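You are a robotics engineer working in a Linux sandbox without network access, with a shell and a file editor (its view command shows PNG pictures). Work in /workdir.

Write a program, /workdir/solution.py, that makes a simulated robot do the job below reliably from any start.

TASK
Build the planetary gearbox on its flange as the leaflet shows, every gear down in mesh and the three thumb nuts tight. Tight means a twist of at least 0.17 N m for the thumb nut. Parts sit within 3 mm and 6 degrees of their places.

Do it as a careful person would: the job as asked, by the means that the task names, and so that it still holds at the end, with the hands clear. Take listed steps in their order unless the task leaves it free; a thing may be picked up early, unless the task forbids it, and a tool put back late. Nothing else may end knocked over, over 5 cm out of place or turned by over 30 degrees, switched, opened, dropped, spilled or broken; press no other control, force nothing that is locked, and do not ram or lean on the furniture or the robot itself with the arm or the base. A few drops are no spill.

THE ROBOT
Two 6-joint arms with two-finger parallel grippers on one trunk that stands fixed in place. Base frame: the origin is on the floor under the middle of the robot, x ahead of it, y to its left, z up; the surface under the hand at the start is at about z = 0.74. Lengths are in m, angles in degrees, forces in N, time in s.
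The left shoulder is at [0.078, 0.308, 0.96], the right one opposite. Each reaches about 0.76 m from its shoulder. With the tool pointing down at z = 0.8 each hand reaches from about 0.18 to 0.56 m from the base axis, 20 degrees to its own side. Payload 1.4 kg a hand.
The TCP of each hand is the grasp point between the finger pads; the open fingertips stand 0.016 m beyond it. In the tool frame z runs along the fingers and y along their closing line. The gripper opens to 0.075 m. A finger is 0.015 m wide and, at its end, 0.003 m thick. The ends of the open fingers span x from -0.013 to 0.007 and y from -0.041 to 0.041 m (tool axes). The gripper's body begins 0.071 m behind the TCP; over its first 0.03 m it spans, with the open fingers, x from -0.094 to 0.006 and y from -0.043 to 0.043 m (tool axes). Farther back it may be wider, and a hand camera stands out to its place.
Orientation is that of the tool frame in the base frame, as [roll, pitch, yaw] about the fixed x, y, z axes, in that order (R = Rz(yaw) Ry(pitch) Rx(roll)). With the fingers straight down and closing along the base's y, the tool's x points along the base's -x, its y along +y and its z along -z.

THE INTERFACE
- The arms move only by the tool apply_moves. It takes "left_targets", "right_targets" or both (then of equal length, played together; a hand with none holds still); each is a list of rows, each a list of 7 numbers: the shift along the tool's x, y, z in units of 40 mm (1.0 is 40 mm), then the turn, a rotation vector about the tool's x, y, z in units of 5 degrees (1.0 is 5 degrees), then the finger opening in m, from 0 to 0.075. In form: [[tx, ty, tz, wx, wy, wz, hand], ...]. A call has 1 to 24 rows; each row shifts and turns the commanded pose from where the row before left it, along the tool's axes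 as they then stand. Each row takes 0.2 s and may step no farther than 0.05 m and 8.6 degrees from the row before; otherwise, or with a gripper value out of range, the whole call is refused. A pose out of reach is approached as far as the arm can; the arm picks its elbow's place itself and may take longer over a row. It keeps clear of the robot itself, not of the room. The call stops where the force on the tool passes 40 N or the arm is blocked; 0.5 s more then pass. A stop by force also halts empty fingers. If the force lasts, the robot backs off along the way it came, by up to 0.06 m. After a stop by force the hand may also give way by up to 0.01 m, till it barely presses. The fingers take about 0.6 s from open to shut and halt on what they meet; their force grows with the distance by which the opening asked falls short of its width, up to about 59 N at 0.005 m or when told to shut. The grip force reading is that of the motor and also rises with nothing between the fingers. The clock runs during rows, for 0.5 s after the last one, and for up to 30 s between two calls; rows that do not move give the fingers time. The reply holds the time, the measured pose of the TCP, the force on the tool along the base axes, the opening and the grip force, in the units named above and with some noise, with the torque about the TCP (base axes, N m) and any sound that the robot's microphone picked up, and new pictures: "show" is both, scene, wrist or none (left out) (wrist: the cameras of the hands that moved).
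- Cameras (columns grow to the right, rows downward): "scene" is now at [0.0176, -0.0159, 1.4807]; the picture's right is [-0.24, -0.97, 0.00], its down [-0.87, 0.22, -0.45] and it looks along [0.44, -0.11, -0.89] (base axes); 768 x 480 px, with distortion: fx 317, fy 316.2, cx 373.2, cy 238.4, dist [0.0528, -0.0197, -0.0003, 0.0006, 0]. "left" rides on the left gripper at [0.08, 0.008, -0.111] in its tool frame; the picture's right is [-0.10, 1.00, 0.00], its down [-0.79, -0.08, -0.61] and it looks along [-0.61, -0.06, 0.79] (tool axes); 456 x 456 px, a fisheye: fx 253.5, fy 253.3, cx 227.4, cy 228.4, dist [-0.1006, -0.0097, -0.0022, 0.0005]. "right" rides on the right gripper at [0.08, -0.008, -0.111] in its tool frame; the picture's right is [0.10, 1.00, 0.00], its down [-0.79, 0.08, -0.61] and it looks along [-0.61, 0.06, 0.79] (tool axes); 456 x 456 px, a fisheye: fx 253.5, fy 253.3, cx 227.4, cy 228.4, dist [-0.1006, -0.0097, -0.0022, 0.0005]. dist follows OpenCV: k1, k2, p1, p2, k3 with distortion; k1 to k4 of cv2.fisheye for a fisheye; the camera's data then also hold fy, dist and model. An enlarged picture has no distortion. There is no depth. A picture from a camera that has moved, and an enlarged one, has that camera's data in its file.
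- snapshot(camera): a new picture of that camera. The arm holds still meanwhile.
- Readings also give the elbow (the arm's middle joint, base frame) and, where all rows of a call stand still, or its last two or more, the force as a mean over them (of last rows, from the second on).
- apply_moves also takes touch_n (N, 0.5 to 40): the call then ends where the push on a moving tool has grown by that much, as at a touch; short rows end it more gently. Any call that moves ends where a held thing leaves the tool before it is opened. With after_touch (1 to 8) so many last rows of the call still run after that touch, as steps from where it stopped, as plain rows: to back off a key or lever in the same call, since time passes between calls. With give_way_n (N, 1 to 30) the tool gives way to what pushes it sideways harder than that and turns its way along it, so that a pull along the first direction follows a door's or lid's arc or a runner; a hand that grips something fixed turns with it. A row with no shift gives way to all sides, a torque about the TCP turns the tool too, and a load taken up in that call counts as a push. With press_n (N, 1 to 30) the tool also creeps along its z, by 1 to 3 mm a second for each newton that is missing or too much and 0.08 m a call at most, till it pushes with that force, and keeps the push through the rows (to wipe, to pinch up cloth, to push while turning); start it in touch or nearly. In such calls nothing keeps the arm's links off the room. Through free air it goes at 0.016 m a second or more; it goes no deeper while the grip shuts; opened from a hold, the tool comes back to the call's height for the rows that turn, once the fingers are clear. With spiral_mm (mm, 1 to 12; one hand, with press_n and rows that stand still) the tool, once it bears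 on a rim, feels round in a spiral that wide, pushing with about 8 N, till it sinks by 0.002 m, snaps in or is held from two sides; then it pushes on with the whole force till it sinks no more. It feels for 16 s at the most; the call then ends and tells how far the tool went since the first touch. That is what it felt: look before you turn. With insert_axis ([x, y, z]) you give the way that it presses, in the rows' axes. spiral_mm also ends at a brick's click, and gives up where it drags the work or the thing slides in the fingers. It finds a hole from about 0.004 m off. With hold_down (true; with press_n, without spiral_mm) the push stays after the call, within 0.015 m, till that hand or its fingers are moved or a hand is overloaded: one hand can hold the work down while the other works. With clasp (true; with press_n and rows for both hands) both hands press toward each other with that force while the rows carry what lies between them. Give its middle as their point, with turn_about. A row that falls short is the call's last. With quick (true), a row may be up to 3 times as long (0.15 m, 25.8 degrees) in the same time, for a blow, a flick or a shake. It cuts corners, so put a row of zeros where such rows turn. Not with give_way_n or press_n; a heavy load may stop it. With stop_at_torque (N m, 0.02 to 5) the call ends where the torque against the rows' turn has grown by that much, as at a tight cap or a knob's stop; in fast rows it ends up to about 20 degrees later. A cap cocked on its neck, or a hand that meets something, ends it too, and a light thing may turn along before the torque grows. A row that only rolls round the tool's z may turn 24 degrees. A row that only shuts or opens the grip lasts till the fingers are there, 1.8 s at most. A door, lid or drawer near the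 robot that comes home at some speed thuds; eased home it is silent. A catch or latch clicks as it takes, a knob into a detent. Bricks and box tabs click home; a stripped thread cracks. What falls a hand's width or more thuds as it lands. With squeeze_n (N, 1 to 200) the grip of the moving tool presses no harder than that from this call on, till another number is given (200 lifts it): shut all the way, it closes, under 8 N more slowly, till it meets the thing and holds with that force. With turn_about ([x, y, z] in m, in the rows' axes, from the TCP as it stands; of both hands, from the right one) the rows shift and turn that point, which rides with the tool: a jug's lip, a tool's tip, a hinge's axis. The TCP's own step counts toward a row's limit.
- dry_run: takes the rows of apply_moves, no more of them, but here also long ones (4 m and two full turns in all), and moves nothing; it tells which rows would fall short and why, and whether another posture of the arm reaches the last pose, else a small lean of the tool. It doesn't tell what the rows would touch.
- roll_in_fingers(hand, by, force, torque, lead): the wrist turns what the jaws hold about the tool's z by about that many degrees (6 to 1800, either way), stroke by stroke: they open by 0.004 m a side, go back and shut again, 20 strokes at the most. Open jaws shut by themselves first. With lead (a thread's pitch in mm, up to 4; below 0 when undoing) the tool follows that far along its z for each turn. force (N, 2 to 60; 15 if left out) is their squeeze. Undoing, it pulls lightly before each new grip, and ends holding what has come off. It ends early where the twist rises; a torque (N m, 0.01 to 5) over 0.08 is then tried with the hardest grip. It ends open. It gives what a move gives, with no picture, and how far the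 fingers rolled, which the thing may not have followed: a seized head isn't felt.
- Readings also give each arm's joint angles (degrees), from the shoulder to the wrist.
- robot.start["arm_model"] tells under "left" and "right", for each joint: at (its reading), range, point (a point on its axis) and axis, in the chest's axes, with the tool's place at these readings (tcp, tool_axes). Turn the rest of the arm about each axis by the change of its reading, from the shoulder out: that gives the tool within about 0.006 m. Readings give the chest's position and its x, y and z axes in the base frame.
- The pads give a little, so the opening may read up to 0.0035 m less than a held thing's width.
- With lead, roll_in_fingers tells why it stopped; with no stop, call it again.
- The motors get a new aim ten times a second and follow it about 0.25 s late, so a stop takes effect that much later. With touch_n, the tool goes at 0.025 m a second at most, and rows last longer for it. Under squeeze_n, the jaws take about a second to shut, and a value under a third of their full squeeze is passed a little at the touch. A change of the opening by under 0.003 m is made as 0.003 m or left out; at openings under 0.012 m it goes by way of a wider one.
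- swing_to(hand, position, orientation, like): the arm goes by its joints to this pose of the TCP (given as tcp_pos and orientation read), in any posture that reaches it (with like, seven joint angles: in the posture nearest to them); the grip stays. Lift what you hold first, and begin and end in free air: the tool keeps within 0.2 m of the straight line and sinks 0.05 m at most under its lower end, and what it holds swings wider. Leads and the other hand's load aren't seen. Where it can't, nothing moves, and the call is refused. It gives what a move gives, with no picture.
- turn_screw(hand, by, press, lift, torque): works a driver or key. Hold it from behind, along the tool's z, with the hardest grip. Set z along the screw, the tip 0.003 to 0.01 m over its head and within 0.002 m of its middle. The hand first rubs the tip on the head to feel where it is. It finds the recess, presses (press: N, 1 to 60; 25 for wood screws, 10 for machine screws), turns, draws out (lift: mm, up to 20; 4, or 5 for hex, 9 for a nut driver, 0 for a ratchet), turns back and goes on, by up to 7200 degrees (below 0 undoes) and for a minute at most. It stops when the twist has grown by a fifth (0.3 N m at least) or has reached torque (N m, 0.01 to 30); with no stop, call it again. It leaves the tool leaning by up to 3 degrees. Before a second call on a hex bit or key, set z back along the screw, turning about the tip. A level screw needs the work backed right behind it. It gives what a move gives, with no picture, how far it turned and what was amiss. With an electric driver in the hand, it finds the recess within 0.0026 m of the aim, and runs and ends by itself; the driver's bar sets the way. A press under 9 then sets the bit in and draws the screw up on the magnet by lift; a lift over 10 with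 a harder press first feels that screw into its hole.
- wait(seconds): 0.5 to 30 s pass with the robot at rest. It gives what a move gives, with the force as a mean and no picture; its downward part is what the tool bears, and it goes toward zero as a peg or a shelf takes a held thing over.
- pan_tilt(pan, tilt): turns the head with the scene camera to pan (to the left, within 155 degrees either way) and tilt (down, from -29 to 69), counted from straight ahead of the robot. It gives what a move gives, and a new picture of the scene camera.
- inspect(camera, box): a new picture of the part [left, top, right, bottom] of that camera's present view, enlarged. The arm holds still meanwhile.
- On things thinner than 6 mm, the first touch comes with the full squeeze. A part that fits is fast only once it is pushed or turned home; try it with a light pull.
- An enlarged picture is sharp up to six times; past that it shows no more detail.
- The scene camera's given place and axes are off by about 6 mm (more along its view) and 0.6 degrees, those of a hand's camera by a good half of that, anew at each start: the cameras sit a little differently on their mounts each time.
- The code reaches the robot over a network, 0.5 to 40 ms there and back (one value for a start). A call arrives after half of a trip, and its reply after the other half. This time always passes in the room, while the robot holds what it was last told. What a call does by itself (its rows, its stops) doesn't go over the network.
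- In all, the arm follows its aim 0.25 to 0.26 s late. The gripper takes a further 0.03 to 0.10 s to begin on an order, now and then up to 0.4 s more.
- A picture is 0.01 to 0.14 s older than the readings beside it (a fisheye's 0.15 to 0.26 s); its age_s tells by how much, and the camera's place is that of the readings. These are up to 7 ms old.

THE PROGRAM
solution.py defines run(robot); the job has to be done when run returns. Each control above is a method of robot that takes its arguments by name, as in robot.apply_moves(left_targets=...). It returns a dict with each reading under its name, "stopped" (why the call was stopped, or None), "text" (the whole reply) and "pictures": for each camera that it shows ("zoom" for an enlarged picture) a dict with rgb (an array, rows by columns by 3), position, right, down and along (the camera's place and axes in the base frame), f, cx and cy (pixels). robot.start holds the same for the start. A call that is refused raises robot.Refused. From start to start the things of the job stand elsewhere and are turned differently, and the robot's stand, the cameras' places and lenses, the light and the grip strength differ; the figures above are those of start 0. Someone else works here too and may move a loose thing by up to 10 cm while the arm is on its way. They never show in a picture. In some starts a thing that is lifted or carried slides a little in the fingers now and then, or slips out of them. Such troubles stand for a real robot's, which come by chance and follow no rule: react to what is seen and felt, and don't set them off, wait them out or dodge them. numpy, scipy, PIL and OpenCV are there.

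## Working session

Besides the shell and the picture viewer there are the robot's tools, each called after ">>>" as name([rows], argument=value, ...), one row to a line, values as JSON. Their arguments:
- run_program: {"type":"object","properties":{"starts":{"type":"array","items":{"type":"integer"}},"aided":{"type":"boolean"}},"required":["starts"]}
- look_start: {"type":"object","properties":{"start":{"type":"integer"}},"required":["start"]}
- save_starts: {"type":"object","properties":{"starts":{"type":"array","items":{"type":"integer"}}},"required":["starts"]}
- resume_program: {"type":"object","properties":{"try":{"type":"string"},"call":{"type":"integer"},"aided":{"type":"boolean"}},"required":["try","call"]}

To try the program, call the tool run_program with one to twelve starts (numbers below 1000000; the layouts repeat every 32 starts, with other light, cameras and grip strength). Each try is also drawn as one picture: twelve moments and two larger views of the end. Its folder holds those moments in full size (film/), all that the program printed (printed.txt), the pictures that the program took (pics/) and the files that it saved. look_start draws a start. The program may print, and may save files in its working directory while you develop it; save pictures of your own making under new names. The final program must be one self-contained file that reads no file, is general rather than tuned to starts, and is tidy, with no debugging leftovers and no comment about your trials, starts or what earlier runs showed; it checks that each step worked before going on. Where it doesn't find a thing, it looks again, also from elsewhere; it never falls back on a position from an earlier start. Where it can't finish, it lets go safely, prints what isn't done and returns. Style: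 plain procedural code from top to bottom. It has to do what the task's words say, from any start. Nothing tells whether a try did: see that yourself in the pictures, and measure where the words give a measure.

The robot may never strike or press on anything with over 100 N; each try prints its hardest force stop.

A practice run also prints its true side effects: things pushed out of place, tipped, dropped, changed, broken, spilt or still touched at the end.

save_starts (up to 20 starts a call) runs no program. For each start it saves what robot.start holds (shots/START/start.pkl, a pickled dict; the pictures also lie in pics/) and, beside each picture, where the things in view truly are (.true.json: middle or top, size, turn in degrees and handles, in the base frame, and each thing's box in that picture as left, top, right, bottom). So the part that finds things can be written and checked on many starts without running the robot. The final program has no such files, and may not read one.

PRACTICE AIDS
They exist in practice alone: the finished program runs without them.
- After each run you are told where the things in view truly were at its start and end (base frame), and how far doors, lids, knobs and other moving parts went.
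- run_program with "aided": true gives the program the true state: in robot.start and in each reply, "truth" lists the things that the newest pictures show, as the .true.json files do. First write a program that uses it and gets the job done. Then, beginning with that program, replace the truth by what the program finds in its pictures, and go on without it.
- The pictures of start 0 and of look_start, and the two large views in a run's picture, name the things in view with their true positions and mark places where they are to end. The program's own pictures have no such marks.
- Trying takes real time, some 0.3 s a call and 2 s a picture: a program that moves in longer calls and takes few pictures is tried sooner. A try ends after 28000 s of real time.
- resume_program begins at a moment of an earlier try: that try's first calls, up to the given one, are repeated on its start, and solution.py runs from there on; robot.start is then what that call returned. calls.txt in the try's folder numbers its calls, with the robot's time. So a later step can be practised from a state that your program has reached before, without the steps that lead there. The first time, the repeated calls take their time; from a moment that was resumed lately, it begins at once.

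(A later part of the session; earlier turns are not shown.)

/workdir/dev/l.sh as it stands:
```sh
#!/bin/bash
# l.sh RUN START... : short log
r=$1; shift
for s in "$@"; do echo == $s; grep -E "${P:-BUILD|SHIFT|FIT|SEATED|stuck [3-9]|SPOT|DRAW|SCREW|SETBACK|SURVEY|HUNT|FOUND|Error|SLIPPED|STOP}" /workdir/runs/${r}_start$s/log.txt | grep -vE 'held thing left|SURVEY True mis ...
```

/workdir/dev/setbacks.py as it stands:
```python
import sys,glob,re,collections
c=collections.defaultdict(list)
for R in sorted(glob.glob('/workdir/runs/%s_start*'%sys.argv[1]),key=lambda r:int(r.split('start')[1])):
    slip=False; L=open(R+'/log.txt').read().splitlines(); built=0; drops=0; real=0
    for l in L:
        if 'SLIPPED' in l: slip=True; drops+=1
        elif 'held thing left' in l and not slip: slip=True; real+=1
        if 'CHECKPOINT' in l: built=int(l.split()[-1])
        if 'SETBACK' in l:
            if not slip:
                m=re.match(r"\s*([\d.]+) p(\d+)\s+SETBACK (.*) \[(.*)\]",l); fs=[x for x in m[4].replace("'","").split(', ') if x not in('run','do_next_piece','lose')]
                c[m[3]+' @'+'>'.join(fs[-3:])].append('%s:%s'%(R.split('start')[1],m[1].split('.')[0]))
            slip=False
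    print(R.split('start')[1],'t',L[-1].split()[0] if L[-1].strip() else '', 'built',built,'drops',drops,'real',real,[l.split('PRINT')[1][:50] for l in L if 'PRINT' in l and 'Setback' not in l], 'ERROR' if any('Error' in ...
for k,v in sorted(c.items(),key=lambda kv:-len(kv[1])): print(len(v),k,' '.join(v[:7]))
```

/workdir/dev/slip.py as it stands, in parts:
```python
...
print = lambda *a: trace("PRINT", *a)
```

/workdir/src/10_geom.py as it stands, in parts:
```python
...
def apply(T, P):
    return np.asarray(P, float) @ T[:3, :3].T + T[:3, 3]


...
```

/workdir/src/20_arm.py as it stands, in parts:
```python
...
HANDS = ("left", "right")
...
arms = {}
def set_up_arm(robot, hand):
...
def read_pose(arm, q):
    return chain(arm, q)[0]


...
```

```bash
cd /workdir; grep -v "   left\|   travel\|survey \|settled" runs/026_start65/log.txt | cut -c1-200 | tail -n +71 | grep -v "  pull" | head -40; ls runs/026_start70 | head -30; cat dev/multi.py
```

```text
 308.8 p45  drawn 0.76 [594.93   6.72 740.38] tilt 0.58
 317.2 p46  locate right flange sup 0.83 miss [ 1.14 -2.04  0.39  0.09  0.14 -0.35] surprise 0.41 radius 28.86
 317.2 p46  CHECKPOINT 231 built 0
 317.2 p46  DRAW right [596.12   4.74] to [ 430. -170.] lean 28.00
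 321.2 p47  locate right flange sup 0.89 miss [-0.81  1.53 -0.4  -0.05  0.06  0.16] surprise 1.44 radius 8.00
 328.3 p47  grip flange width 4.60 squeeze 56.50 [-0.19 -0.02  0.16  0.1   0.    0.09]
 336.5 p48  drawn 0.82 [567.16 -21.13 739.88] tilt 0.38
 342.4 p49  drawn 0.80 [543.39 -49.31 739.88] tilt 0.32
 347.2 p50  drawn 0.83 [514.46 -77.13 739.35] tilt 0.19
 352.0 p51  drawn 0.83 [ 487.83 -105.7   739.29] tilt 0.22
 356.8 p52  drawn 0.82 [ 459.25 -133.95  738.97] tilt 0.16
 361.5 p53  drawn 0.81 [ 434.12 -165.49  738.64] tilt 0.10
 369.9 p54  locate right flange sup 0.82 miss [-0.32 -0.42 -0.39 -0.06 -0.01  0.16] surprise 0.06 radius 28.81
 369.9 p54  CHECKPOINT 278 built 0
 382.6 p55  locate left bush sup 0.83 miss [ 4.09  1.79  1.28  0.03 -0.17 -0.  ] surprise 0.87 radius 17.35
 382.6 p55  SHIFT bush left [456.41 333.93] to [428. -54.] lean 20.00 tilt 0.00 to 0.00
 386.8 p56  locate left bush sup 0.85 miss [ 0.46 -0.04 -0.2   0.06 -0.02  0.  ] surprise 0.24 radius 8.00
 392.8 p56  grip bush width 36.60 squeeze 55.80 [ 0.84 -0.21  0.35 -0.01  0.09 -0.09]
 396.0 p57  hold bush sup 0.82 change [-0.02  0.08  0.06  0.16  0.53 -0.01] tilt 1.85
 399.1 p57  STOP/SOUND left stopped in row 5 (left hand): the held thing left the tool; the commanded pose is now the measured one []
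 399.9 p57  PRINT Setback: the arm was stopped on its way
 399.9 p57  SETBACK the arm was stopped on its way ['run', 'do_next_piece', 'do_next_piece', 'build_next', 'shift_thing', 'put_down', 'travel']
 410.0 p58  HUNT bush [459.52 334.32] top 20 sup 0.78 [408.83 365.49 755.5 ] tilt 179.79
 410.0 p59  find bush 0.74 [-0.    0.03  0.35  0.13  0.03 -0.  ] tilt 179.65
 410.0 p59  FOUND bush table [408.83 365.52 755.85] tilt 179.65
 417.4 p66  SURVEY True missing {} lying [('bush', 179)]
 417.4 p66  CHECKPOINT 318 built 0
 417.4 p66  PRINT Setback: no way was found to move the bush
 417.4 p66  SETBACK no way was found to move the bush ['run', 'do_next_piece', 'do_next_piece', 'build_next', 'shift_thing', 'plan']
 417.4 p73  SURVEY True missing {} lying [('bush', 179)]
 417.4 p73  CHECKPOINT 325 built 0
 417.4 p73  PRINT Setback: no way was found to move the bush
 417.4 p73  SETBACK no way was found to move the bush ['run', 'do_next_piece', 'do_next_piece', 'build_next', 'shift_thing', 'plan']
 417.4 p80  SURVEY True missing {} lying [('bush', 179)]
 417.4 p80  CHECKPOINT 332 built 0
 417.4 p80  PRINT Setback: no way was found to move the bush
 417.4 p80  SETBACK no way was found to move the bush ['run', 'do_next_piece', 'do_next_piece', 'build_next', 'shift_thing', 'plan']
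 417.4 p87  SURVEY True missing {} lying [('bush', 179)]
 417.4 p87  CHECKPOINT 339 built 0
 417.4 p87  PRINT Setback: no way was found to move the bush
calls.txt
film
film.png
log.pkl
log.txt
pics
printed.txt
solution.py
state_0122.pkl
state_0197.pkl
state_0220.pkl
state_0270.pkl
state_0318.pkl
state_0347.pkl
state_0372.pkl
state_0402.pkl
state_0426.pkl
state_0450.pkl
state_0475.pkl
# usage: multi.py ncols size RUN:n RUN:n ... [-p] -> /tmp/p.png
import sys; sys.path.insert(0,'/workdir/dev')
exec(open('/workdir/dev/lib.py').read())
ncols=int(sys.argv[1]); size=int(sys.argv[2]); plain='-p' in sys.argv; ims=[]; cache={}
for a in sys.argv[3:]:
    if a=='-p': continue
    r,n=a.split(':'); r=r if 'start' in r else r.replace('/','_start'); n=int(n)
    d=cache.setdefault(r,None) or load_run(r); cache[r]=d
    e={e['n']:e for e in d['pics']}[n]; im=cv2.imread(e['file']+'.png'); k=size/max(im.shape[:2])
    im=cv2.resize(im,None,fx=k,fy=k,interpolation=cv2.INTER_AREA if k<1 else cv2.INTER_CUBIC); t=a.split('/')[-1]
    im=np.pad(im,((0,size-im.shape[0]),(0,size-im.shape[1]),(0,0)))
    for j,f in enumerate([f for f in d['log'] if f.get('kind')=='fit' and f['n']==n]):
        t+=' %.2f'%f['support']
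        if not plain:
            for u in f['pixels']: cv2.circle(im,(int(((u[0]+.5)*k-.5)*8),int(((u[1]+.5)*k-.5)*8)),5,[(0,255,0),(255,0,255),(255,255,0),(0,0,255)][j%4],-1,cv2.LINE_AA,3)
    cv2.putText(im,t[:30],(4,14),0,.5,(0,0,0),3); cv2.putText(im,t[:30],(4,14),0,.5,(255,255,255),1); ims.append(im)
grid(ims,ncols,'/tmp/p.png')
```

```bash
cd /workdir; python3 - <<'E'
import pickle,numpy as np
for r in ('026_start70','026_start65'):
    d=pickle.load(open(f'runs/{r}/log.pkl','rb'))
    print(r)
    for t in d['start']['truth']: print('  ',t['name'],np.round(np.array(t.get('centre',t.get('top')))*1000),t.get('yaw'))
E
grep "survey " runs/026_start70/log.txt | head -30
```

```text
026_start70
   gearbox flange [504.  58. 791.] -70.0
   bronze bush [390. 184. 749.] -66.0
   blue output carrier [553. 419. 763.] 128.0
   orange sun carrier [ 305. -325.  760.] -93.0
   ring gear [505. 229. 753.] -84.0
   planet gear [288. 215. 749.] 155.0
   planet gear [284. 157. 749.] 102.0
   planet gear [408. 452. 749.] -2.0
   ring gear [ 501. -128.  753.] -90.0
   planet gear [ 418. -134.  749.] -99.0
   planet gear [ 561. -324.  749.] -167.0
   red sun gear [ 343. -124.  764.] 124.0
   gearbox cover [330.  61. 753.] -93.0
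   thumb nut [394. -67. 746.] -86.0
   thumb nut [326. -58. 746.] -14.0
   thumb nut [ 428. -326.  746.] 81.0
026_start65
   gearbox flange [609.  50. 791.] -90.0
   bronze bush [452. 333. 749.] 10.0
   blue output carrier [656. 170. 763.] 6.0
   orange sun carrier [ 540. -307.  760.] -87.0
   ring gear [440. 439. 753.] 94.0
   planet gear [621. 266. 749.] 3.0
   planet gear [567. 386. 749.] -123.0
   planet gear [525. 257. 749.] -117.0
   ring gear [ 642. -114.  753.] -25.0
   planet gear [ 654. -221.  749.] 17.0
   planet gear [ 533. -149.  749.] 143.0
   planet gear [ 451. -259.  749.] -47.0
   red sun gear [480. -95. 764.] -118.0
   gearbox cover [415. 122. 753.] -28.0
   thumb nut [ 506. -389.  746.] -47.0
   thumb nut [ 552. -240.  746.] 7.0
  21.6 p7   survey cover 0 [0.85]
  21.6 p7   survey ring 0 [0.91 0.92]
  21.6 p7   survey blue 0 [0.95]
  21.6 p7   survey blue 44.00 []
  21.6 p7   survey orange 0 [0.37 0.91]
  21.6 p7   survey orange 44.00 []
  21.6 p7   survey red 0 [0.9]
  21.6 p7   survey planet 0 [0.68 0.68 0.7  0.33 0.67 0.66 0.64]
  21.6 p7   survey bush 0 [0.9]
  21.6 p7   survey nut 0 [0.91 0.91 0.45 0.32 0.41]
  21.6 p7   survey holder 0 [0.87]
  21.6 p14  survey nut 0 []
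  21.6 p21  survey nut 0 []
 216.6 p57  survey cover 0 [0.84]
 216.6 p57  survey ring 0 [0.92 0.92]
 216.6 p57  survey blue 0 [0.95]
 216.6 p57  survey blue 44.00 []
 216.6 p57  survey orange 0 [0.32 0.89]
 216.6 p57  survey orange 44.00 []
 216.6 p57  survey red 0 [0.9]
 216.6 p57  survey planet 0 [0.68 0.68 0.7  0.67 0.34 0.65 0.65]
 216.6 p57  survey bush 0 [0.91]
 216.6 p57  survey nut 0 [0.89 0.91 0.47 0.27 0.42 0.37]
 216.6 p57  survey holder 0 [0.8]
 216.6 p64  survey nut 0 []
 216.6 p71  survey nut 0 []
 285.1 p91  survey cover 0 [0.85]
 285.1 p91  survey ring 0 [0.92 0.92]
 285.1 p91  survey blue 0 [0.95]
 285.1 p91  survey blue 44.00 []
```

```bash
cd /workdir; python3 dev/multi.py 3 520 026/70:1 026/70:2 026/70:3 026/70:4 026/65:58 026/65:59
```

```text
(no output)
```

View /tmp/p.png

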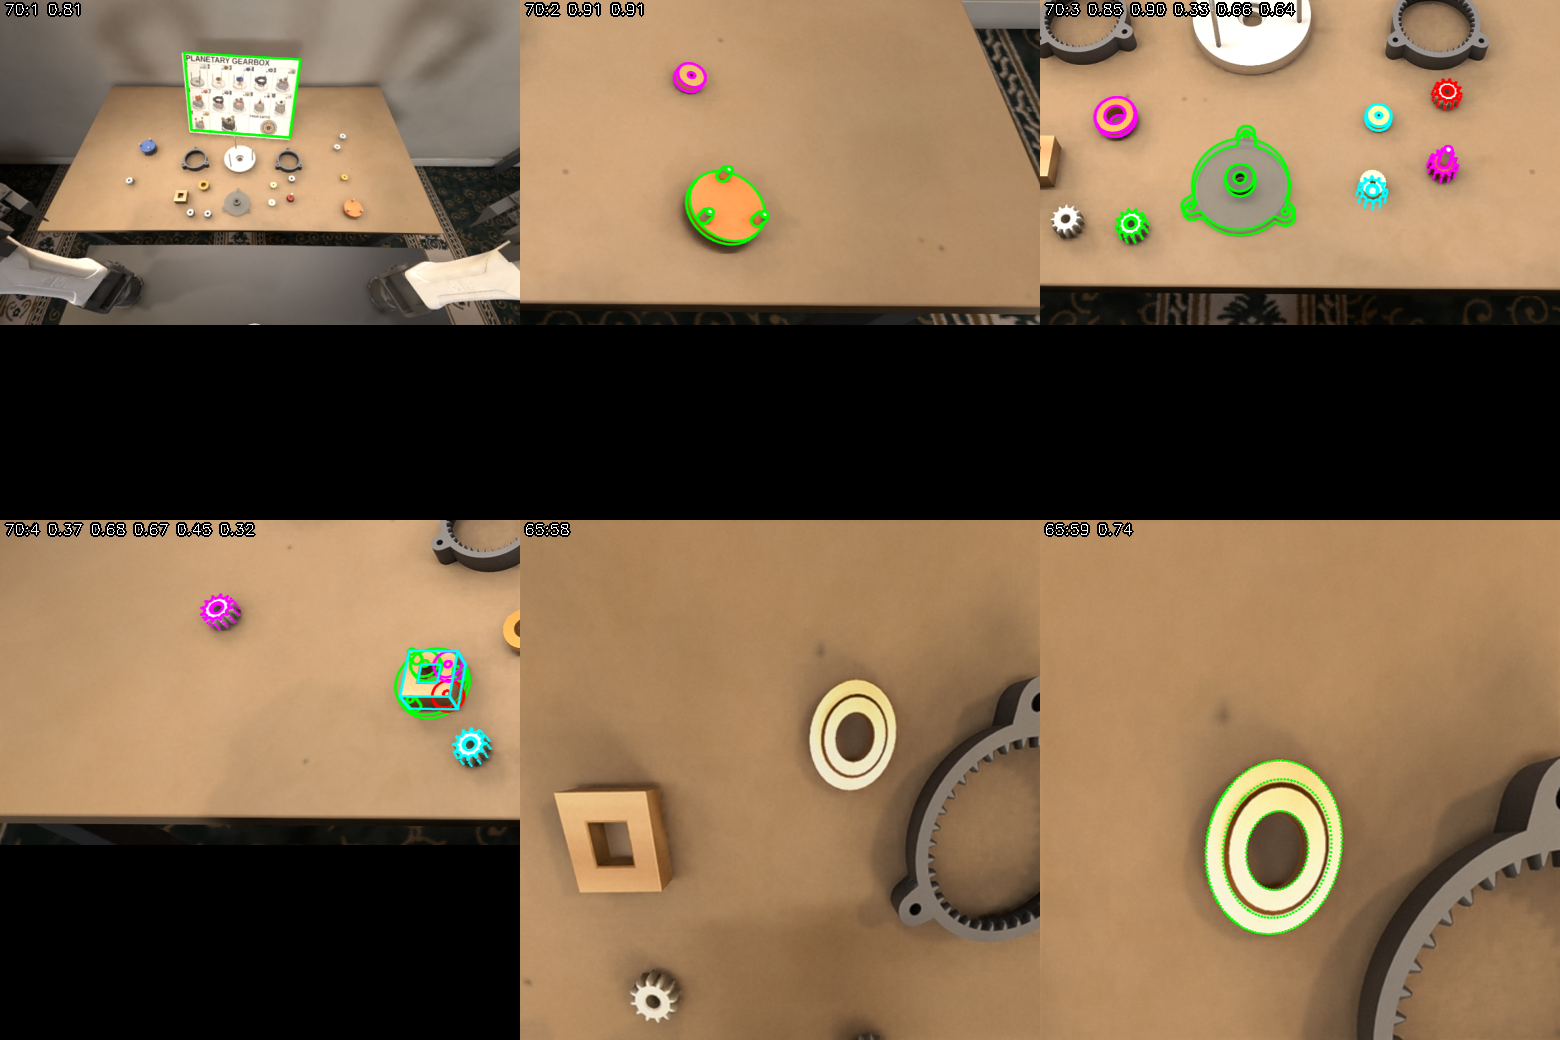

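```bash
cd /workdir; for s in 67 72; do W=130 dev/l.sh 026 $s | tail -n 34 | awk '!seen[substr($0,12)]++' | tail -n 18; done; W=130 dev/l.sh 026 75 | awk '!seen[substr($0,12)]++' | tail -n 12
```

```text
 807 p190 HUNT orange [348 65] top 103 sup 0.80 [347 67 781] tilt 0.24
 807 p191 FOUND orange stack [349 66 779] tilt 0.30
 816 p212 SURVEY True missing {nut: 1} lying []
 831 p213 BUILD 7 ring right [ 468 -134] lean 8.00 twist 77
 844 p215 SLIPPED ring [344 10 921 ] w 0.00
 853 p215 SETBACK the arm was stopped on its way [build_next, fit_in, travel]
 874 p217 HUNT ring [390 15] top 103 sup 0.56 [346 19 780] tilt 68
 909 p219 HUNT ring [390 15] top 103 sup 0
 943 p240 SURVEY True missing {ring: 1, nut: 1} lying []
 959 p241 HUNT ring [375 -31] top 20 sup 0.38 [363 -22 805 ] tilt 68
 984 p243 HUNT ring [437 66] top 103 sup 0.31 [410 61 828] tilt 62
1006 p245 HUNT ring [390 15] top 103 sup 0.54 [345 28 789] tilt 70
1113 p251 HUNT ring [349 67] top 103 sup 0.71 [349 33 799] tilt 64
1149 p254 HUNT ring [349 67] top 103 sup 0.59 [393 96 890] tilt 86
1186 p256 HUNT ring [349 67] top 103 sup 0.75 [281 44 780] tilt 61
1186 p257 FOUND ring work [282 56 781] tilt 61
1186 p257 SETBACK no way was found to move the ring [build_next, shift_thing, plan]
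1232 p278 SURVEY True missing {nut: 1} lying [(ring, 61)]
1184 p208 SHIFT red right [352 93] to [304 -50] lean 90 tilt 105 to 90
1209 p209 SETBACK the fingers landed on something by the red [build_next, shift_thing, take, close_on]
1223 p216 SURVEY True missing {} lying [(red, 104)]
1237 p217 SHIFT red left [354 92] to [302 -31] lean 90 tilt 106 to 90
1279 p222 SHIFT red left [308 -28] to [360 229] lean 50 tilt 89 to 10
1302 p224 STOP fell short [ 0.48 3.83 2.03 -9.87 5.45 0.67] [-3.44 49 85 81 59 34]
1303 p224 SETBACK the arm was stopped on its way [build_next, shift_thing, put_down, travel]
1310 p225 STOP fell short [ 1.32 2.94 1.74 -11 7.23 0.79] [-1.88 48 85 81 61 35 ]
1311 p225 SETBACK the arm was stopped on its way [free_hands, set_aside, put_down, travel]
1318 p226 STOP fell short [ 0.61 3.72 0.18 -10 5.12 -0.31] [-1.7 50 82 82 62 34]
1324 p227 STOP fell short [ 0.6 3.76 1.87 -10 5.45 0.45] [-1.7 50 82 82 61 34]
1329 p228 STOP fell short [ 0.57 3.83 1.72 -10 5.41 -0.62] [-1.69 50 82 82 61 34]
1335 p229 STOP fell short [ 0.58 3.84 1.42 -10 5.68 -0.02] [-1.71 50 83 82 61 34]
1340 p230 STOP fell short [ 0.58 4. 1.17 -9.89 5.7 -0.4 ] [-1.77 50 83 82 61 33]
1346 p231 STOP fell short [ 0.56 3.89 1.17 -10 5.75 0.11] [-1.79 51 82 83 61 33 ]
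1352 p232 STOP fell short [ 0.53 3.89 1.05 -9.98 5.76 -0.28] [-1.82 51 82 83 60 33]
1357 p233 STOP fell short [ 0.54 3.82 1.14 -10 5.79 0.62] [-1.88 51 82 83 60 33]
1363 p234 STOP fell short [ 0.56 3.86 1.04 -10 5.73 -0.05] [-1.91 51 82 83 60 33]
1233 p215 BUILD 14 nut right [ 390 -372] lean 0.00 twist -2.16
1245 p217 SLIPPED nut [ 393 -377 812 ] w 0.00
1259 p218 HUNT nut [ 391 -373] top 20 sup 0.76 [ 401 -346 755] tilt 175
1259 p219 FOUND nut table [ 401 -346 755] tilt 174
1265 p226 SURVEY True missing {} lying [(nut, 174)]
1273 p227 BUILD 14 nut right [ 462 -391] lean 0.00 twist -2.57
1286 p229 SLIPPED nut [ 463 -381 896] w 0.00
1299 p230 HUNT nut [ 465 -394] top 20 sup 0.79 [ 505 -391 751] tilt 178
1299 p231 FOUND nut table [ 506 -391 748] tilt 179
1306 p238 SURVEY True missing {} lying [(nut, 174), (nut, 179)]
1316 p239 SETBACK no way was found to move the nut [build_next, shift_thing, plan]
1330 p246 SURVEY True missing {} lying [(nut, 179), (nut, 179)]
```

```bash
cd /workdir; W=130 dev/l.sh 026 64 | awk '$1>1560 && $1<2230' | head -44; echo; W=130 dev/l.sh 026 69 | tail -n 16
```

```text
1565 p293 HUNT nut [379 -87] top 110 sup 0.59 [300 -72 751] tilt 10
1578 p295 HUNT nut [379 -87] top 110 sup 0.51 [314 -78 856] tilt 171
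1593 p297 HUNT nut [379 -87] top 110 sup 0
1606 p298 BUILD 13 nut right [ 468 -220] lean 0.00 twist 2.91
1666 p308 lower left 18 stuck 3 [ 1.57 1. 0.42 -0.38 -1.17] F [6.04 3.04 4.23]
1666 p308 FIT nut left 18 of 11
1684 p310 lower left 18 stuck 3 [ 1.4 1.38 0.69 -0.64 -1.07] F [6.07 2.99 4.07]
1684 p310 FIT nut left 18 of 11
1703 p314 lower left 18 stuck 3 [ 1.98 0.85 0.45 -0.42 -1.09] F [5.54 2.85 4.65]
1703 p314 FIT nut left 18 of 11
1723 p318 lower left 18 stuck 3 [ 1.6 1.72 0.74 -0.62 -1.02] F [5.88 2.61 4.84]
1723 p318 FIT nut left 18 of 11
1745 p322 lower left 18 stuck 3 [ 0.92 1.51 0.29 -0.54 -0.86] F [5.94 2.9 5.19]
1745 p322 FIT nut left 18 of 11
1770 p326 lower left 18 stuck 3 [ 1.46 1.67 0.66 -0.5 -1.15] F [5.89 3.22 5.35]
1770 p326 FIT nut left 18 of 11
1787 p328 lower left 18 stuck 3 [ 1.38 1.9 0.6 -0.38 -1.03] F [5.8 2.88 5.2 ]
1787 p328 FIT nut left 18 of 11
1790 p328 SETBACK the nut would not go in [build_next, fit_in]
1818 p352 SURVEY True missing {nut: 1} lying []
1833 p354 HUNT nut [379 -87] top 110 sup 0.48 [298 -90 795] tilt 83
1845 p356 HUNT nut [379 -87] top 110 sup 0.70 [329 -40 801] tilt 134
1845 p357 FOUND nut work [326 -45 789] tilt 48
1858 p358 SETBACK the nut is not where it was [build_next, shift_thing, look_first, find_loose, lose]
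1867 p360 HUNT nut [325 -40] top 110 sup 0
1876 p362 HUNT nut [325 -40] top 110 sup 0.71 [339 -34 756] tilt 58
1876 p363 FOUND nut work [345 -39 757] tilt 60
1891 p370 SURVEY True missing {} lying [(nut, 60)]
1903 p371 SETBACK the nut is not where it was [build_next, shift_thing, look_first, find_loose, lose]
1923 p373 HUNT nut [344 -34 ] top 110 sup 0
1933 p375 HUNT nut [344 -34 ] top 110 sup 0.72 [330 -31 758] tilt 117
1933 p376 FOUND nut work [336 -45 751] tilt 62
1947 p383 SURVEY True missing {} lying [(nut, 62)]
1959 p384 SETBACK the nut is not where it was [build_next, shift_thing, look_first, find_loose, lose]
1979 p386 HUNT nut [335 -40] top 110 sup 0
1988 p388 HUNT nut [335 -40] top 110 sup 0.73 [335 -29 758] tilt 119
1988 p389 FOUND nut table [338 -27 760] tilt 120
2003 p396 SURVEY True missing {} lying [(nut, 120)]
2010 p397 BUILD 13 nut right [ 342 -209] lean 0.00 twist 2.75
2055 p405 lower left 14 stuck 3 [ 0.24 1.18 0.55 -0.57 -0.95] F [5.77 3.02 4.15]
2055 p405 FIT nut left 14 of 11
2093 p413 lower left 14 stuck 3 [ 0.45 1.66 0.48 -0.41 -1.08] F [5.78 3.44 4.04]
2093 p413 FIT nut left 14 of 11
2128 p419 lower left 14 stuck 3 [ 0.1 0.41 0.45 -0.46 -1.14] F [5.82 3.26 4.19]

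1472 p263 HUNT nut [318 -28 ] top 110 sup 0.82 [300 1.11 747] tilt 165
1472 p264 FOUND nut table [300 0.76 754] tilt 178
1484 p271 SURVEY True missing {} lying [(nut, 178)]
1494 p272 SHIFT nut right [299 1.18] to [294 -69] lean 140 tilt 179 to 100
1523 p275 SLIPPED nut [297 -60 761] w 22
1550 p277 SHIFT nut left [296 -72] to [291 -59] lean 90 tilt 90 to 90
1586 p282 SHIFT nut left [293 -54] to [358 212] lean 50 tilt 90 to 10
1608 p284 STOP fell short [-1.71 8.44 4.85 -3.41 10 -0.35] [-2.41 47 87 64 53 34 ]
1609 p284 SETBACK the arm was stopped on its way [build_next, shift_thing, put_down, travel]
1617 p285 STOP fell short [-0.88 2.4 0.43 -0.44 6.03 -2.28] [14 60 63 74 84 2.06]
1618 p285 SETBACK the arm was stopped on its way [free_hands, set_aside, put_down, travel]
1655 p296 BUILD 15 nut left [450 195] lean 16 twist 38
1666 p297 SLIPPED nut [446 193 791] w 0.00
1674 p297 SETBACK the nut slipped out of the fingers [build_next, take, check_hold, check_grip, lose]
1684 p299 HUNT nut [449 194] top 110 sup 0.88 [428 261 832] tilt 1.69
1684 p300 FOUND nut stack [428 261 832] tilt 0.96
```

```bash
cd /workdir; W=120 dev/l.sh 026 69 | grep -n nut | head -20; echo; W=120 dev/l.sh 026 64 | grep nut | awk '$1<1570' | tail -n 12; for r in 023 025 026; do python3 dev/setbacks.py $r | head -12 | awk '{printf "%s:%s ", $1, $9}'; echo; done; python3 dev/land.py 023 025 026 | tail -n 40
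```

```text
71:1278 p230 BUILD 13 nut right [ 394 -245] lean 8.00 twist 2.01
72:1317 p242 FIT nut left 0.44 of 11
73:1323 p243 SEATED nut sup 0.84 [ 0.12 -0.01 0.44 -0.22 0.14 0. ]
74:1332 p244 BUILD 14 nut right [ 502 -255] lean 16 twist -1.27
75:1370 p252 FIT nut left -0.11 of 11
76:1376 p253 SEATED nut sup 0.94 [ 1.01 0.96 -1.06 0.09 0.07 0. ]
77:1384 p254 SHIFT nut right [ 602 -201] to [316 -26] lean 28 tilt 0.00 to 0.00
78:1434 p259 BUILD 15 nut left [318 -28] lean 0.00 twist 3.72
79:1446 p261 SLIPPED nut [307 -38 825] w 0.00
81:1472 p263 HUNT nut [318 -28 ] top 110 sup 0.82 [300 1.11 747] tilt 165
82:1472 p264 FOUND nut table [300 0.76 754] tilt 178
83:1484 p271 SURVEY True missing {} lying [(nut, 178)]
84:1494 p272 SHIFT nut right [299 1.18] to [294 -69] lean 140 tilt 179 to 100
85:1523 p275 SLIPPED nut [297 -60 761] w 22
86:1550 p277 SHIFT nut left [296 -72] to [291 -59] lean 90 tilt 90 to 90
87:1586 p282 SHIFT nut left [293 -54] to [358 212] lean 50 tilt 90 to 10
92:1655 p296 BUILD 15 nut left [450 195] lean 16 twist 38
93:1666 p297 SLIPPED nut [446 193 791] w 0.00
94:1674 p297 SETBACK the nut slipped out of the fingers [build_next, take, check_hold, check_grip, lose]
95:1684 p299 HUNT nut [449 194] top 110 sup 0.88 [428 261 832] tilt 1.69

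 258 p42 SHIFT nut right [ 442 -194] to [ 470 -222] lean 0.00 tilt 0.00 to 0.00
 853 p165 SURVEY False missing {ring: 1, planet: 3, red: 1, cover: 1, nut: 3, holder: 1} lying []
1456 p253 BUILD 13 nut right [ 355 -379] lean 0.00 twist 3.03
1476 p257 SLIPPED nut [329 -93 868] w 0.00
1480 p257 SETBACK the nut slipped out of the fingers [build_next, fit_in, line_up, aim_at_seat, check_hold, check_grip, 
1489 p259 HUNT nut [327 -79] top 110 sup 0
1501 p261 HUNT nut [327 -79] top 110 sup 0.64 [341 -19 740] tilt 2.71
1516 p283 SURVEY True missing {nut: 1} lying []
1530 p285 HUNT nut [327 -79] top 110 sup 0.66 [326 -78 830] tilt 0.98
1537 p288 HUNT nut [327 -79] top 110 sup 0.70 [343 -0.01 740] tilt 33
1552 p291 HUNT nut [327 -79] top 110 sup 0.60 [ 380 -120 830] tilt 2.47
1565 p293 HUNT nut [379 -87] top 110 sup 0.59 [300 -72 751] tilt 10
0:0 1:0 2:0 3:1 4:1 5:0 6:2 7:0 8:0 9:0 10:1 11:0 
32:0 33:1 34:2 35:0 36:0 37:0 38:0 39:0 40:0 41:0 42:0 43:0 
64:[' 65:1 66:0 67:0 68:0 69:0 70:0 71:0 72:0 73:0 74:0 75:0 
bush h33:t0/z0/d6 h44:t0/z10/d5 h48:t0/z0/d49 h49:t0/z0/d1 h51:t0/z0/d5 h52:t0/z10/d7 h53:t0/z10/d17 h53:t0/z10/d5 h55:t13/z9/d10 h59:t0/z0/d15 h63:t0/z0/d22 h65:t0/z0/d4 h96:t0/z0/d19 h117:t90/z-4/d73 h141:t0/z20/d13 h144:t0/z10/d3 h159:t0/z0/d44 h162:t0/z0/d22 h164:t0/z0/d8 h167:t0/z0/d37
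blue h32:t0/z121/d1 h34:t0/z117/d1 h38:t90/z-12/d6 h44:t0/z111/d4 h48:t180/z0/d5 h49:t44/z-24/d38 h55:t0/z0/d2 h57:t44/z-20/d32 h59:t180/z0/d7 h62:t44/z-20/d28 h62:t45/z-21/d24 h65:t44/z-20/d39 h65:t44/z-17/d46 h68:t44/z-23/d21 h69:t0/z6/d8 h71:t44/z-24/d10 h71:t0/z6/d2 h72:t44/z-18/d54 h72:t0/z6/d8 h79:t44/z-22/d23 h87:t86/z-753/d821 h108:t11/z13/d5 h125:t44/z-19/d22 h146:t0/z6/d8 h156:t90/z11/d47 h175:t0/z0/d22
planet h22:t0/z118/d4 h46:None h52:t0/z0/d18 h60:t0/z0/d4 h60:t0/z0/d7 h61:t0/z0/d2 h61:t2/z114/d5 h62:t1/z26/d14 h71:t0/z0/d8 h71:t0/z62/d184 h82:t90/z31/d15 h86:t90/z30/d18 h96:t0/z62/d4 h111:t180/z0/d64 h116:t0/z62/d2 h133:t180/z0/d89 h134:t90/z-6/d293 h147:t0/z62/d2 h151:t0/z36/d5 h162:t180/z0/d70 h170:t0/z0/d139 h191:t180/z0/d268
orange h24:t0/z0/d16 h63:t0/z0/d2 h64:t0/z0/d4 h76:t44/z-17/d37 h77:t0/z0/d1 h79:t0/z0/d0 h96:t0/z38/d3 h99:t90/z-8/d4 h100:t3/z52/d17 h103:t0/z0/d5
red h71:t0/z0/d2 h76:t0/z0/d2 h87:t0/z0/d21 h110:t0/z0/d1 h168:t106/z61/d22 h171:t0/z0/d17 h176:t106/z-13/d93 h178:t0/z0/d57 h192:t58/z64/d7
cover h30:t0/z136/d5 h36:t0/z112/d7 h38:t0/z107/d9 h52:t0/z0/d7 h61:t0/z0/d10 h76:t0/z0/d11 h106:t0/z0/d11 h109:t0/z0/d44 h114:t0/z0/d7 h119:t0/z0/d3 h139:t0/z72/d4 h147:t0/z103/d12 h164:t0/z72/d11 h170:t0/z0/d87 h173:t0/z0/d25
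ring h57:t1/z24/d39 h61:t0/z0/d28 h71:None h75:t0/z0/d42 h113:t1/z134/d33 h126:t0/z20/d49 h134:t0/z46/d32 h138:t18/z-5/d112 h139:t0/z20/d45 h145:t0/z20/d50 h181:t52/z-13/d9
nut h21:t0/z92/d131 h23:t0/z0/d17 h43:t0/z0/d21 h43:t0/z0/d12 h51:t0/z92/d66 h52:t0/z92/d315 h54:t0/z92/d211 h56:t0/z92/d307 h72:t180/z0/d31 h85:t0/z92/d107 h105:t0/z92/d486 h128:t90/z85/d8 h134:t1/z25/d389 h143:t0/z92/d86 h148:t19/z93/d1 h156:t0/z92/d314 h161:t0/z92/d162
```

```bash
cd /workdir; python3 dev/multi.py 4 390 026/69:295 026/69:299 026/69:300 026/69:285 026/64:259 026/64:285 026/64:308 026/67:257; sed -n '/^1608/,/^1690/p' runs/026_start69/log.txt | grep -v "   left\|survey \|settled" | cut -c1-170 | head -40
```

```text
1608.4 p284 STOP fell short [-1.71  8.44  4.85 -3.41 10.93 -0.35] [-2.41 47.11 87.09 64.65 53.31 34.9 ]
1609.2 p284 PRINT Setback: the arm was stopped on its way
1609.2 p284 SETBACK the arm was stopped on its way ['run', 'do_next_piece', 'do_next_piece', 'build_next', 'shift_thing', 'put_down', 'travel']
1612.8 p285 hold nut sup 0.78 change [-0.05  0.01  0.22 -0.09 -0.   -0.03] tilt 16.72
1614.3 p285    travel left 0 0 0 spare 3.18 rows 11 [419.61 210.56 782.81]
1617.6 p285 STOP fell short [-0.88  2.4   0.43 -0.44  6.03 -2.28] [14.54 60.71 63.07 74.85 84.31  2.06]
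1618.4 p285 PRINT Setback: the arm was stopped on its way
1618.4 p285 SETBACK the arm was stopped on its way ['run', 'do_next_piece', 'do_next_piece', 'free_hands', 'set_aside', 'put_down', 'travel']
1622.2 p286 hold nut sup 0.78 change [ 0.12 -0.04 -0.45  0.43 -0.08  0.22] tilt 26.60
1623.7 p286    travel left 0 0 0 spare 3.18 rows 10 [446.02 202.01 783.26]
1627.8 p287 hold nut sup 0.75 change [ 0.   -0.02  0.1  -0.07 -0.17 -0.08] tilt 25.55
1631.5 p287    lower left 26.79 stuck 1 [ 3.35  0.65  0.1  -0.67  0.09] F [-5.55  0.21  5.38]
1633.2 p287    lower left 26.55 stuck 2 [ 3.6   0.28  0.11 -0.66  0.1 ] F [0.69 0.29 6.31]
1638.7 p288 find nut 0.80 [  6.74  -3.83  -5.42 -15.39  15.86   0.2 ] tilt 3.01
1639.7 p288    travel left 0 0 0 spare 27.93 rows 15 [161.33 517.61 960.  ]
1645.0 p295 SURVEY True missing {} lying []
1645.0 p295 CHECKPOINT 1220 built 15
1648.9 p295    travel left 160 200 0 spare -4.91 rows 19 [453.54 193.51 801.61]
1655.0 p296 find nut 0.77 [-0.19 -1.08  1.43 -3.21  2.5   0.01] tilt 1.06
1655.0 p296 BUILD 15 nut left [450.46 195.02] lean 16.00 twist 38.89
1656.4 p296    travel left 0 0 0 spare 2.00 rows 6 [453.01 192.1  779.65]
1659.8 p297 find nut 0.77 [-0.29 -0.59  0.29  0.9  -1.21  0.  ] tilt 0.50
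1666.5 p297 grip nut width 22.30 squeeze 57.10 [ 0.62  0.07  0.24 -0.18  0.1   1.11]
1666.5 p297 SLIPPED nut [446.6 193.  791.3] w 0.00
1670.8 p297 STOP/SOUND left the held thing left the tool []
1674.4 p297 PRINT Setback: the nut slipped out of the fingers
1674.4 p297 SETBACK the nut slipped out of the fingers ['run', 'do_next_piece', 'do_next_piece', 'build_next', 'take', 'check_hold', 'check_grip', 'lose']
1681.0 p297    travel left 0 0 0 spare 9.40 rows 8 [488.41 184.51 900.  ]
1684.7 p298 locate left flange sup 0.61 miss [-1.28  0.58 -0.99  0.08  0.04  0.55] surprise 0.41 radius 11.61
1684.7 p299 HUNT nut [449.79 194.92] top 110.10 sup 0.88 [428.7  261.46 832.59] tilt 1.69
1684.7 p300 find nut 0.83 [ 0.11  0.29 -1.29 -0.6   0.31  0.  ] tilt 1.02
1684.7 p300 FOUND nut stack [428.85 261.79 832.16] tilt 0.96
1687.1 p300    travel left 0 0 0 spare 47.74 rows 16 [161.33 517.61 960.  ]
1693.0 p307 SURVEY True missing {} lying []
1693.0 p307 CHECKPOINT 1258 built 16
1693.0 p307 CHECKPOINT 1258 built 16
1693.0 p307 CHECKPOINT 1258 built 16
1693.0 p307 PRINT The gearbox is built and its nuts are tight.
```

View /tmp/p.png

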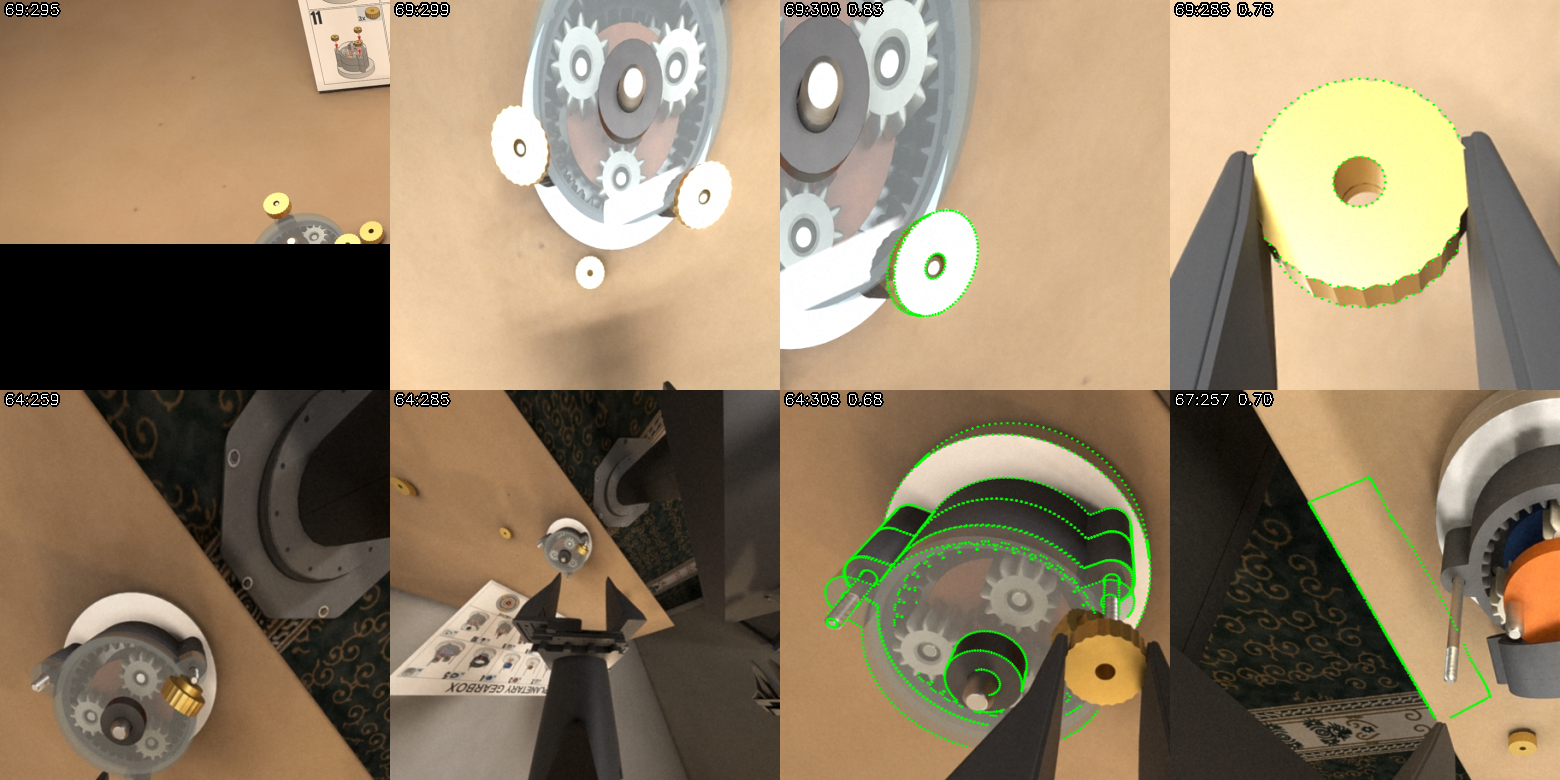

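```bash
cd /workdir; grep -A1 "locate .* flange" runs/026_start69/log.txt | grep "   left" | awk '$1>1250' | sed -E 's/left \[.*\] T/T/' | cut -c1-70 | awk 'NR%2==0' | tail -n 12;  python3 - <<'E'
import sys; sys.path.insert(0,'/workdir/dev')
exec(open('/workdir/dev/lib.py').read())
for r,t0,t1 in (('026_start72',1294,1312),('026_start69',1600,1620)):
    d=pickle.load(open(f'runs/{r}/log.pkl','rb'))
    class R: start=d['start']
    for h in HANDS: set_up_arm(R,h)
    for e in d['log']:
        if e.get('kind')=='move' and t0<e['t']<t1 and len(e['path'])>5:
            a=arms[e['hand']]; T=read_pose(a,e['q']); A=read_pose(a,e['path'][-1]); S=read_pose(a,e['path'][0])
            print(r,round(e['t']),len(e['path']),'from',S[:3,3].round(),'at',T[:3,3].round(),'aim',A[:3,3].round(),'z',T[:3,2].round(2),'wrist',apply(T,[-44,0,-132]).round(),'cam',apply(T,[80,0,-111]).round(),'F',e['force'])
    print([ (e['n'],np.round(np.array(t['centre'])*1000),t['yaw']) for e in d['log'] if e.get('kind')=='pic' and e['truth'] and e['n'] in (223,224,226,234,253,263,282,285,288,296) for t in e['truth'] if 'flange' in t['name']])
E
```

```text
1297.9 p234    T [370.24  89.12] 99.94
1305.0 p238    T [370.19  89.31] 99.95
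1311.3 p242    T [370.1   89.41] 99.97
1356.1 p248    T [368.7   89.09] 100.26
1363.2 p252    T [369.19  88.71] 100.21
1472.8 p262    T [369.85  89.06] 100.32
026_start72 1301 24 from [292.   0. 803.] at [360. 218. 872.] aim [356. 220. 873.] z [-0.43 -0.43 -0.8 ] wrist [443. 297. 951.] cam [ 358.  224. 1009.] F [-7.7 -0.5  0.8]
026_start72 1303 6 from [353. 223. 868.] at [350. 213. 858.] aim [351. 223. 805.] z [-0.48 -0.53 -0.7 ] wrist [435. 305. 918.] cam [366. 230. 993.] F [ 2.42  2.36 16.35]
026_start72 1306 6 from [352. 213. 866.] at [352. 213. 871.] aim [356. 213. 882.] z [-0.48 -0.54 -0.69] wrist [436. 307. 929.] cam [ 369.  232. 1005.] F [-0.47 -0.13 -3.71]
026_start72 1311 7 from [351. 213. 866.] at [350. 208. 856.] aim [358. 219. 802.] z [-0.49 -0.49 -0.72] wrist [437. 296. 920.] cam [366. 220. 991.] F [ 5.93  4.96 15.41]
[(223, array([358.,  88., 791.]), 95.0), (224, array([358.,  88., 791.]), 95.0), (226, array([357., 222., 791.]), 115.0), (234, array([357., 222., 791.]), 115.0)]
026_start69 1607 24 from [275. -56. 818.] at [399. 206. 848.] aim [353. 226. 825.] z [-0.2  -0.53 -0.82] wrist [456. 299. 935.] cam [364. 225. 980.] F [ 3.4 -6.9 11.3]
026_start69 1612 7 from [406. 191. 863.] at [405. 190. 879.] aim [407. 191. 892.] z [-0.22 -0.63 -0.75] wrist [462. 294. 952.] cam [ 377.  221. 1010.] F [-0.34 -0.71 -3.79]
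026_start69 1618 14 from [406. 191. 875.] at [413. 190. 790.] aim [411. 216. 773.] z [-0.33 -0.02 -0.94] wrist [497. 183. 900.] cam [376. 208. 921.] F [-7.24 -2.19  6.02]
[(223, array([368.,  99., 791.]), 10.0), (224, array([368.,  99., 791.]), 10.0), (226, array([368.,  99., 791.]), 10.0), (234, array([368.,  99., 791.]), 10.0), (253, array([367.,  99., 791.]), 11.0), (263, array([367.,  99., 791.]), 11.0), (282, array([367.,  99., 791.]), 11.0), (285, array([381., 243., 791.]), 54.0), (288, array([381., 244., 791.]), 55.0), (296, array([381., 247., 791.]), 59.0)]
```

```bash
cd /workdir; awk '$1>1290 && $1<1304' runs/026_start72/log.txt | cut -c1-150 | grep -v "   left"; awk '$1>1596 && $1<1609' runs/026_start69/log.txt | cut -c1-150 | grep -v "   left"; cat runs/02[356]_start*/log.txt | grep "   travel" | awk '{s=$9; b=(s<-30)?"<-30":(s<-20)?"<-20":(s<-14)?"<-14":(s<-8)?"<-8":(s<0)?"<0":"ok"; c[b]++} END{for(k in c) print k,c[k]}'; cat dev/t_wedge.py | head -40
```

```text
1291.4 p223 grip red width 8.60 squeeze 57.70 [ 1.01 -0.91 -0.07 -0.41 -0.32  0.44]
1294.4 p224 hold red sup 0.82 change [-0.73  0.52 -0.16  0.99 -1.05 -0.57] tilt 89.85
1295.2 p224    travel left 160 200 0 spare -20.00 rows 27 [362.66 230.93 811.61]
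1302.8 p224 STOP fell short [ 0.48  3.83  2.03 -9.87  5.45  0.67] [-3.44 49.28 85.61 81.63 59.99 34.02]
1303.6 p224 PRINT Setback: the arm was stopped on its way
1303.6 p224 SETBACK the arm was stopped on its way ['run', 'do_next_piece', 'do_next_piece', 'build_next', 'shift_thing', 'put_down', 'travel']
1597.2 p283 grip nut width 22.70 squeeze 57.10 [-0.36  0.63 -0.72  0.02  0.15 -0.25]
1600.2 p284 hold nut sup 0.79 change [ 0.11 -0.15 -0.21 -0.08 -0.05 -0.34] tilt 90.04
1601.0 p284    travel left 160 200 0 spare -20.00 rows 26 [364.36 217.9  779.77]
1608.4 p284 STOP fell short [-1.71  8.44  4.85 -3.41 10.93 -0.35] [-2.41 47.11 87.09 64.65 53.31 34.9 ]
<0 8
<-14 4
ok 3520
<-8 2
import sys; sys.path.insert(0,'/workdir/dev')
exec(open('/workdir/dev/lib.py').read())
ims=[]
for run,n,T0 in (('025_start33',236,222),('025_start40',250,249),('025_start38',191,190),('025_start34',438,437),('025_start39',0,0),('025_start37',0,0)):
    d=load_run(run); lines=[l.split() for l in open(d['dir']+'/log.txt') if 'CHECKPOINT' in l]
    c=[l for l in lines if int(l[1][1:])>=n][0] if n else lines[-1]
    st=pickle.load(open(d['dir']+'/state_%04d.pkl'%int(c[3]),'rb')); arms.clear(); arms.update(st['arms']); things[:]=st['things']; scene.update(st['scene']); work.update(st['work']); work['setbacks']=0
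    th=[t for t in things if tilt_of(t['T'])>0.3 and (t['where']=='work' or not n or t['kind']=='red')][0]; k=th['kind']
    if n:
        exec(open('/workdir/dev/t_hunt.py').read().split('def hunt_view')[1].split("if __name__")[0].join(['def hunt_view','']))
        f=[f for f in d['log'] if f.get('kind')=='hunt' and f['what']==k and f['n']<n][-1]; e=[p for p in d['pics'] if p['n']==f['n']][0]
        v,b=hunt_view(d,f,e); T,s=fit_anyhow(v,k,f['p'],f['radius'],f['top'],b)
        v,g,o=fit_view(d,[f for f in fits_of(d) if f['n']==n][0]); T,s=fit_closely(v,k,T,12,o); th['T']=T; ims.append(overlay(v,[(g,T)],2,380,o))
        print(run,k,'%.2f'%s,tilt_of(T)/DEG,middle_of(th))
    t=time.time(); pl=next((p for b in (0,1,5,9) for p in [plan_righting(th,HANDS,b)] if p and not print("   brush",b)),None); ln=lambda T:np.arctan2(T[2,0],-T[2,2])/DEG
    if pl is None: print(run,'NONE %.0fs'%(time.time()-t)); continue
    arm,G,S=pl
    print(run,'%s r%.0f lean %.0f side %.0f clear %.1f -> r%.0f lean %.0f tilt %.0f (%.0fs)'%(arm['hand'][0],distance_from(arm,th['T'][:3,3]),ln(th['T']@G),np.arcsin((th['T']@G)[2,1])/DEG,clearance(th['T']@G,opening_for(k,room_round(th)),obstacles(th['T'][:3,3])),distance_from(arm,S[:3,3]),ln(S@G),tilt_of(S)/DEG,time.time()-t),flush=True)
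grid(ims,4,'/tmp/p.png')
```

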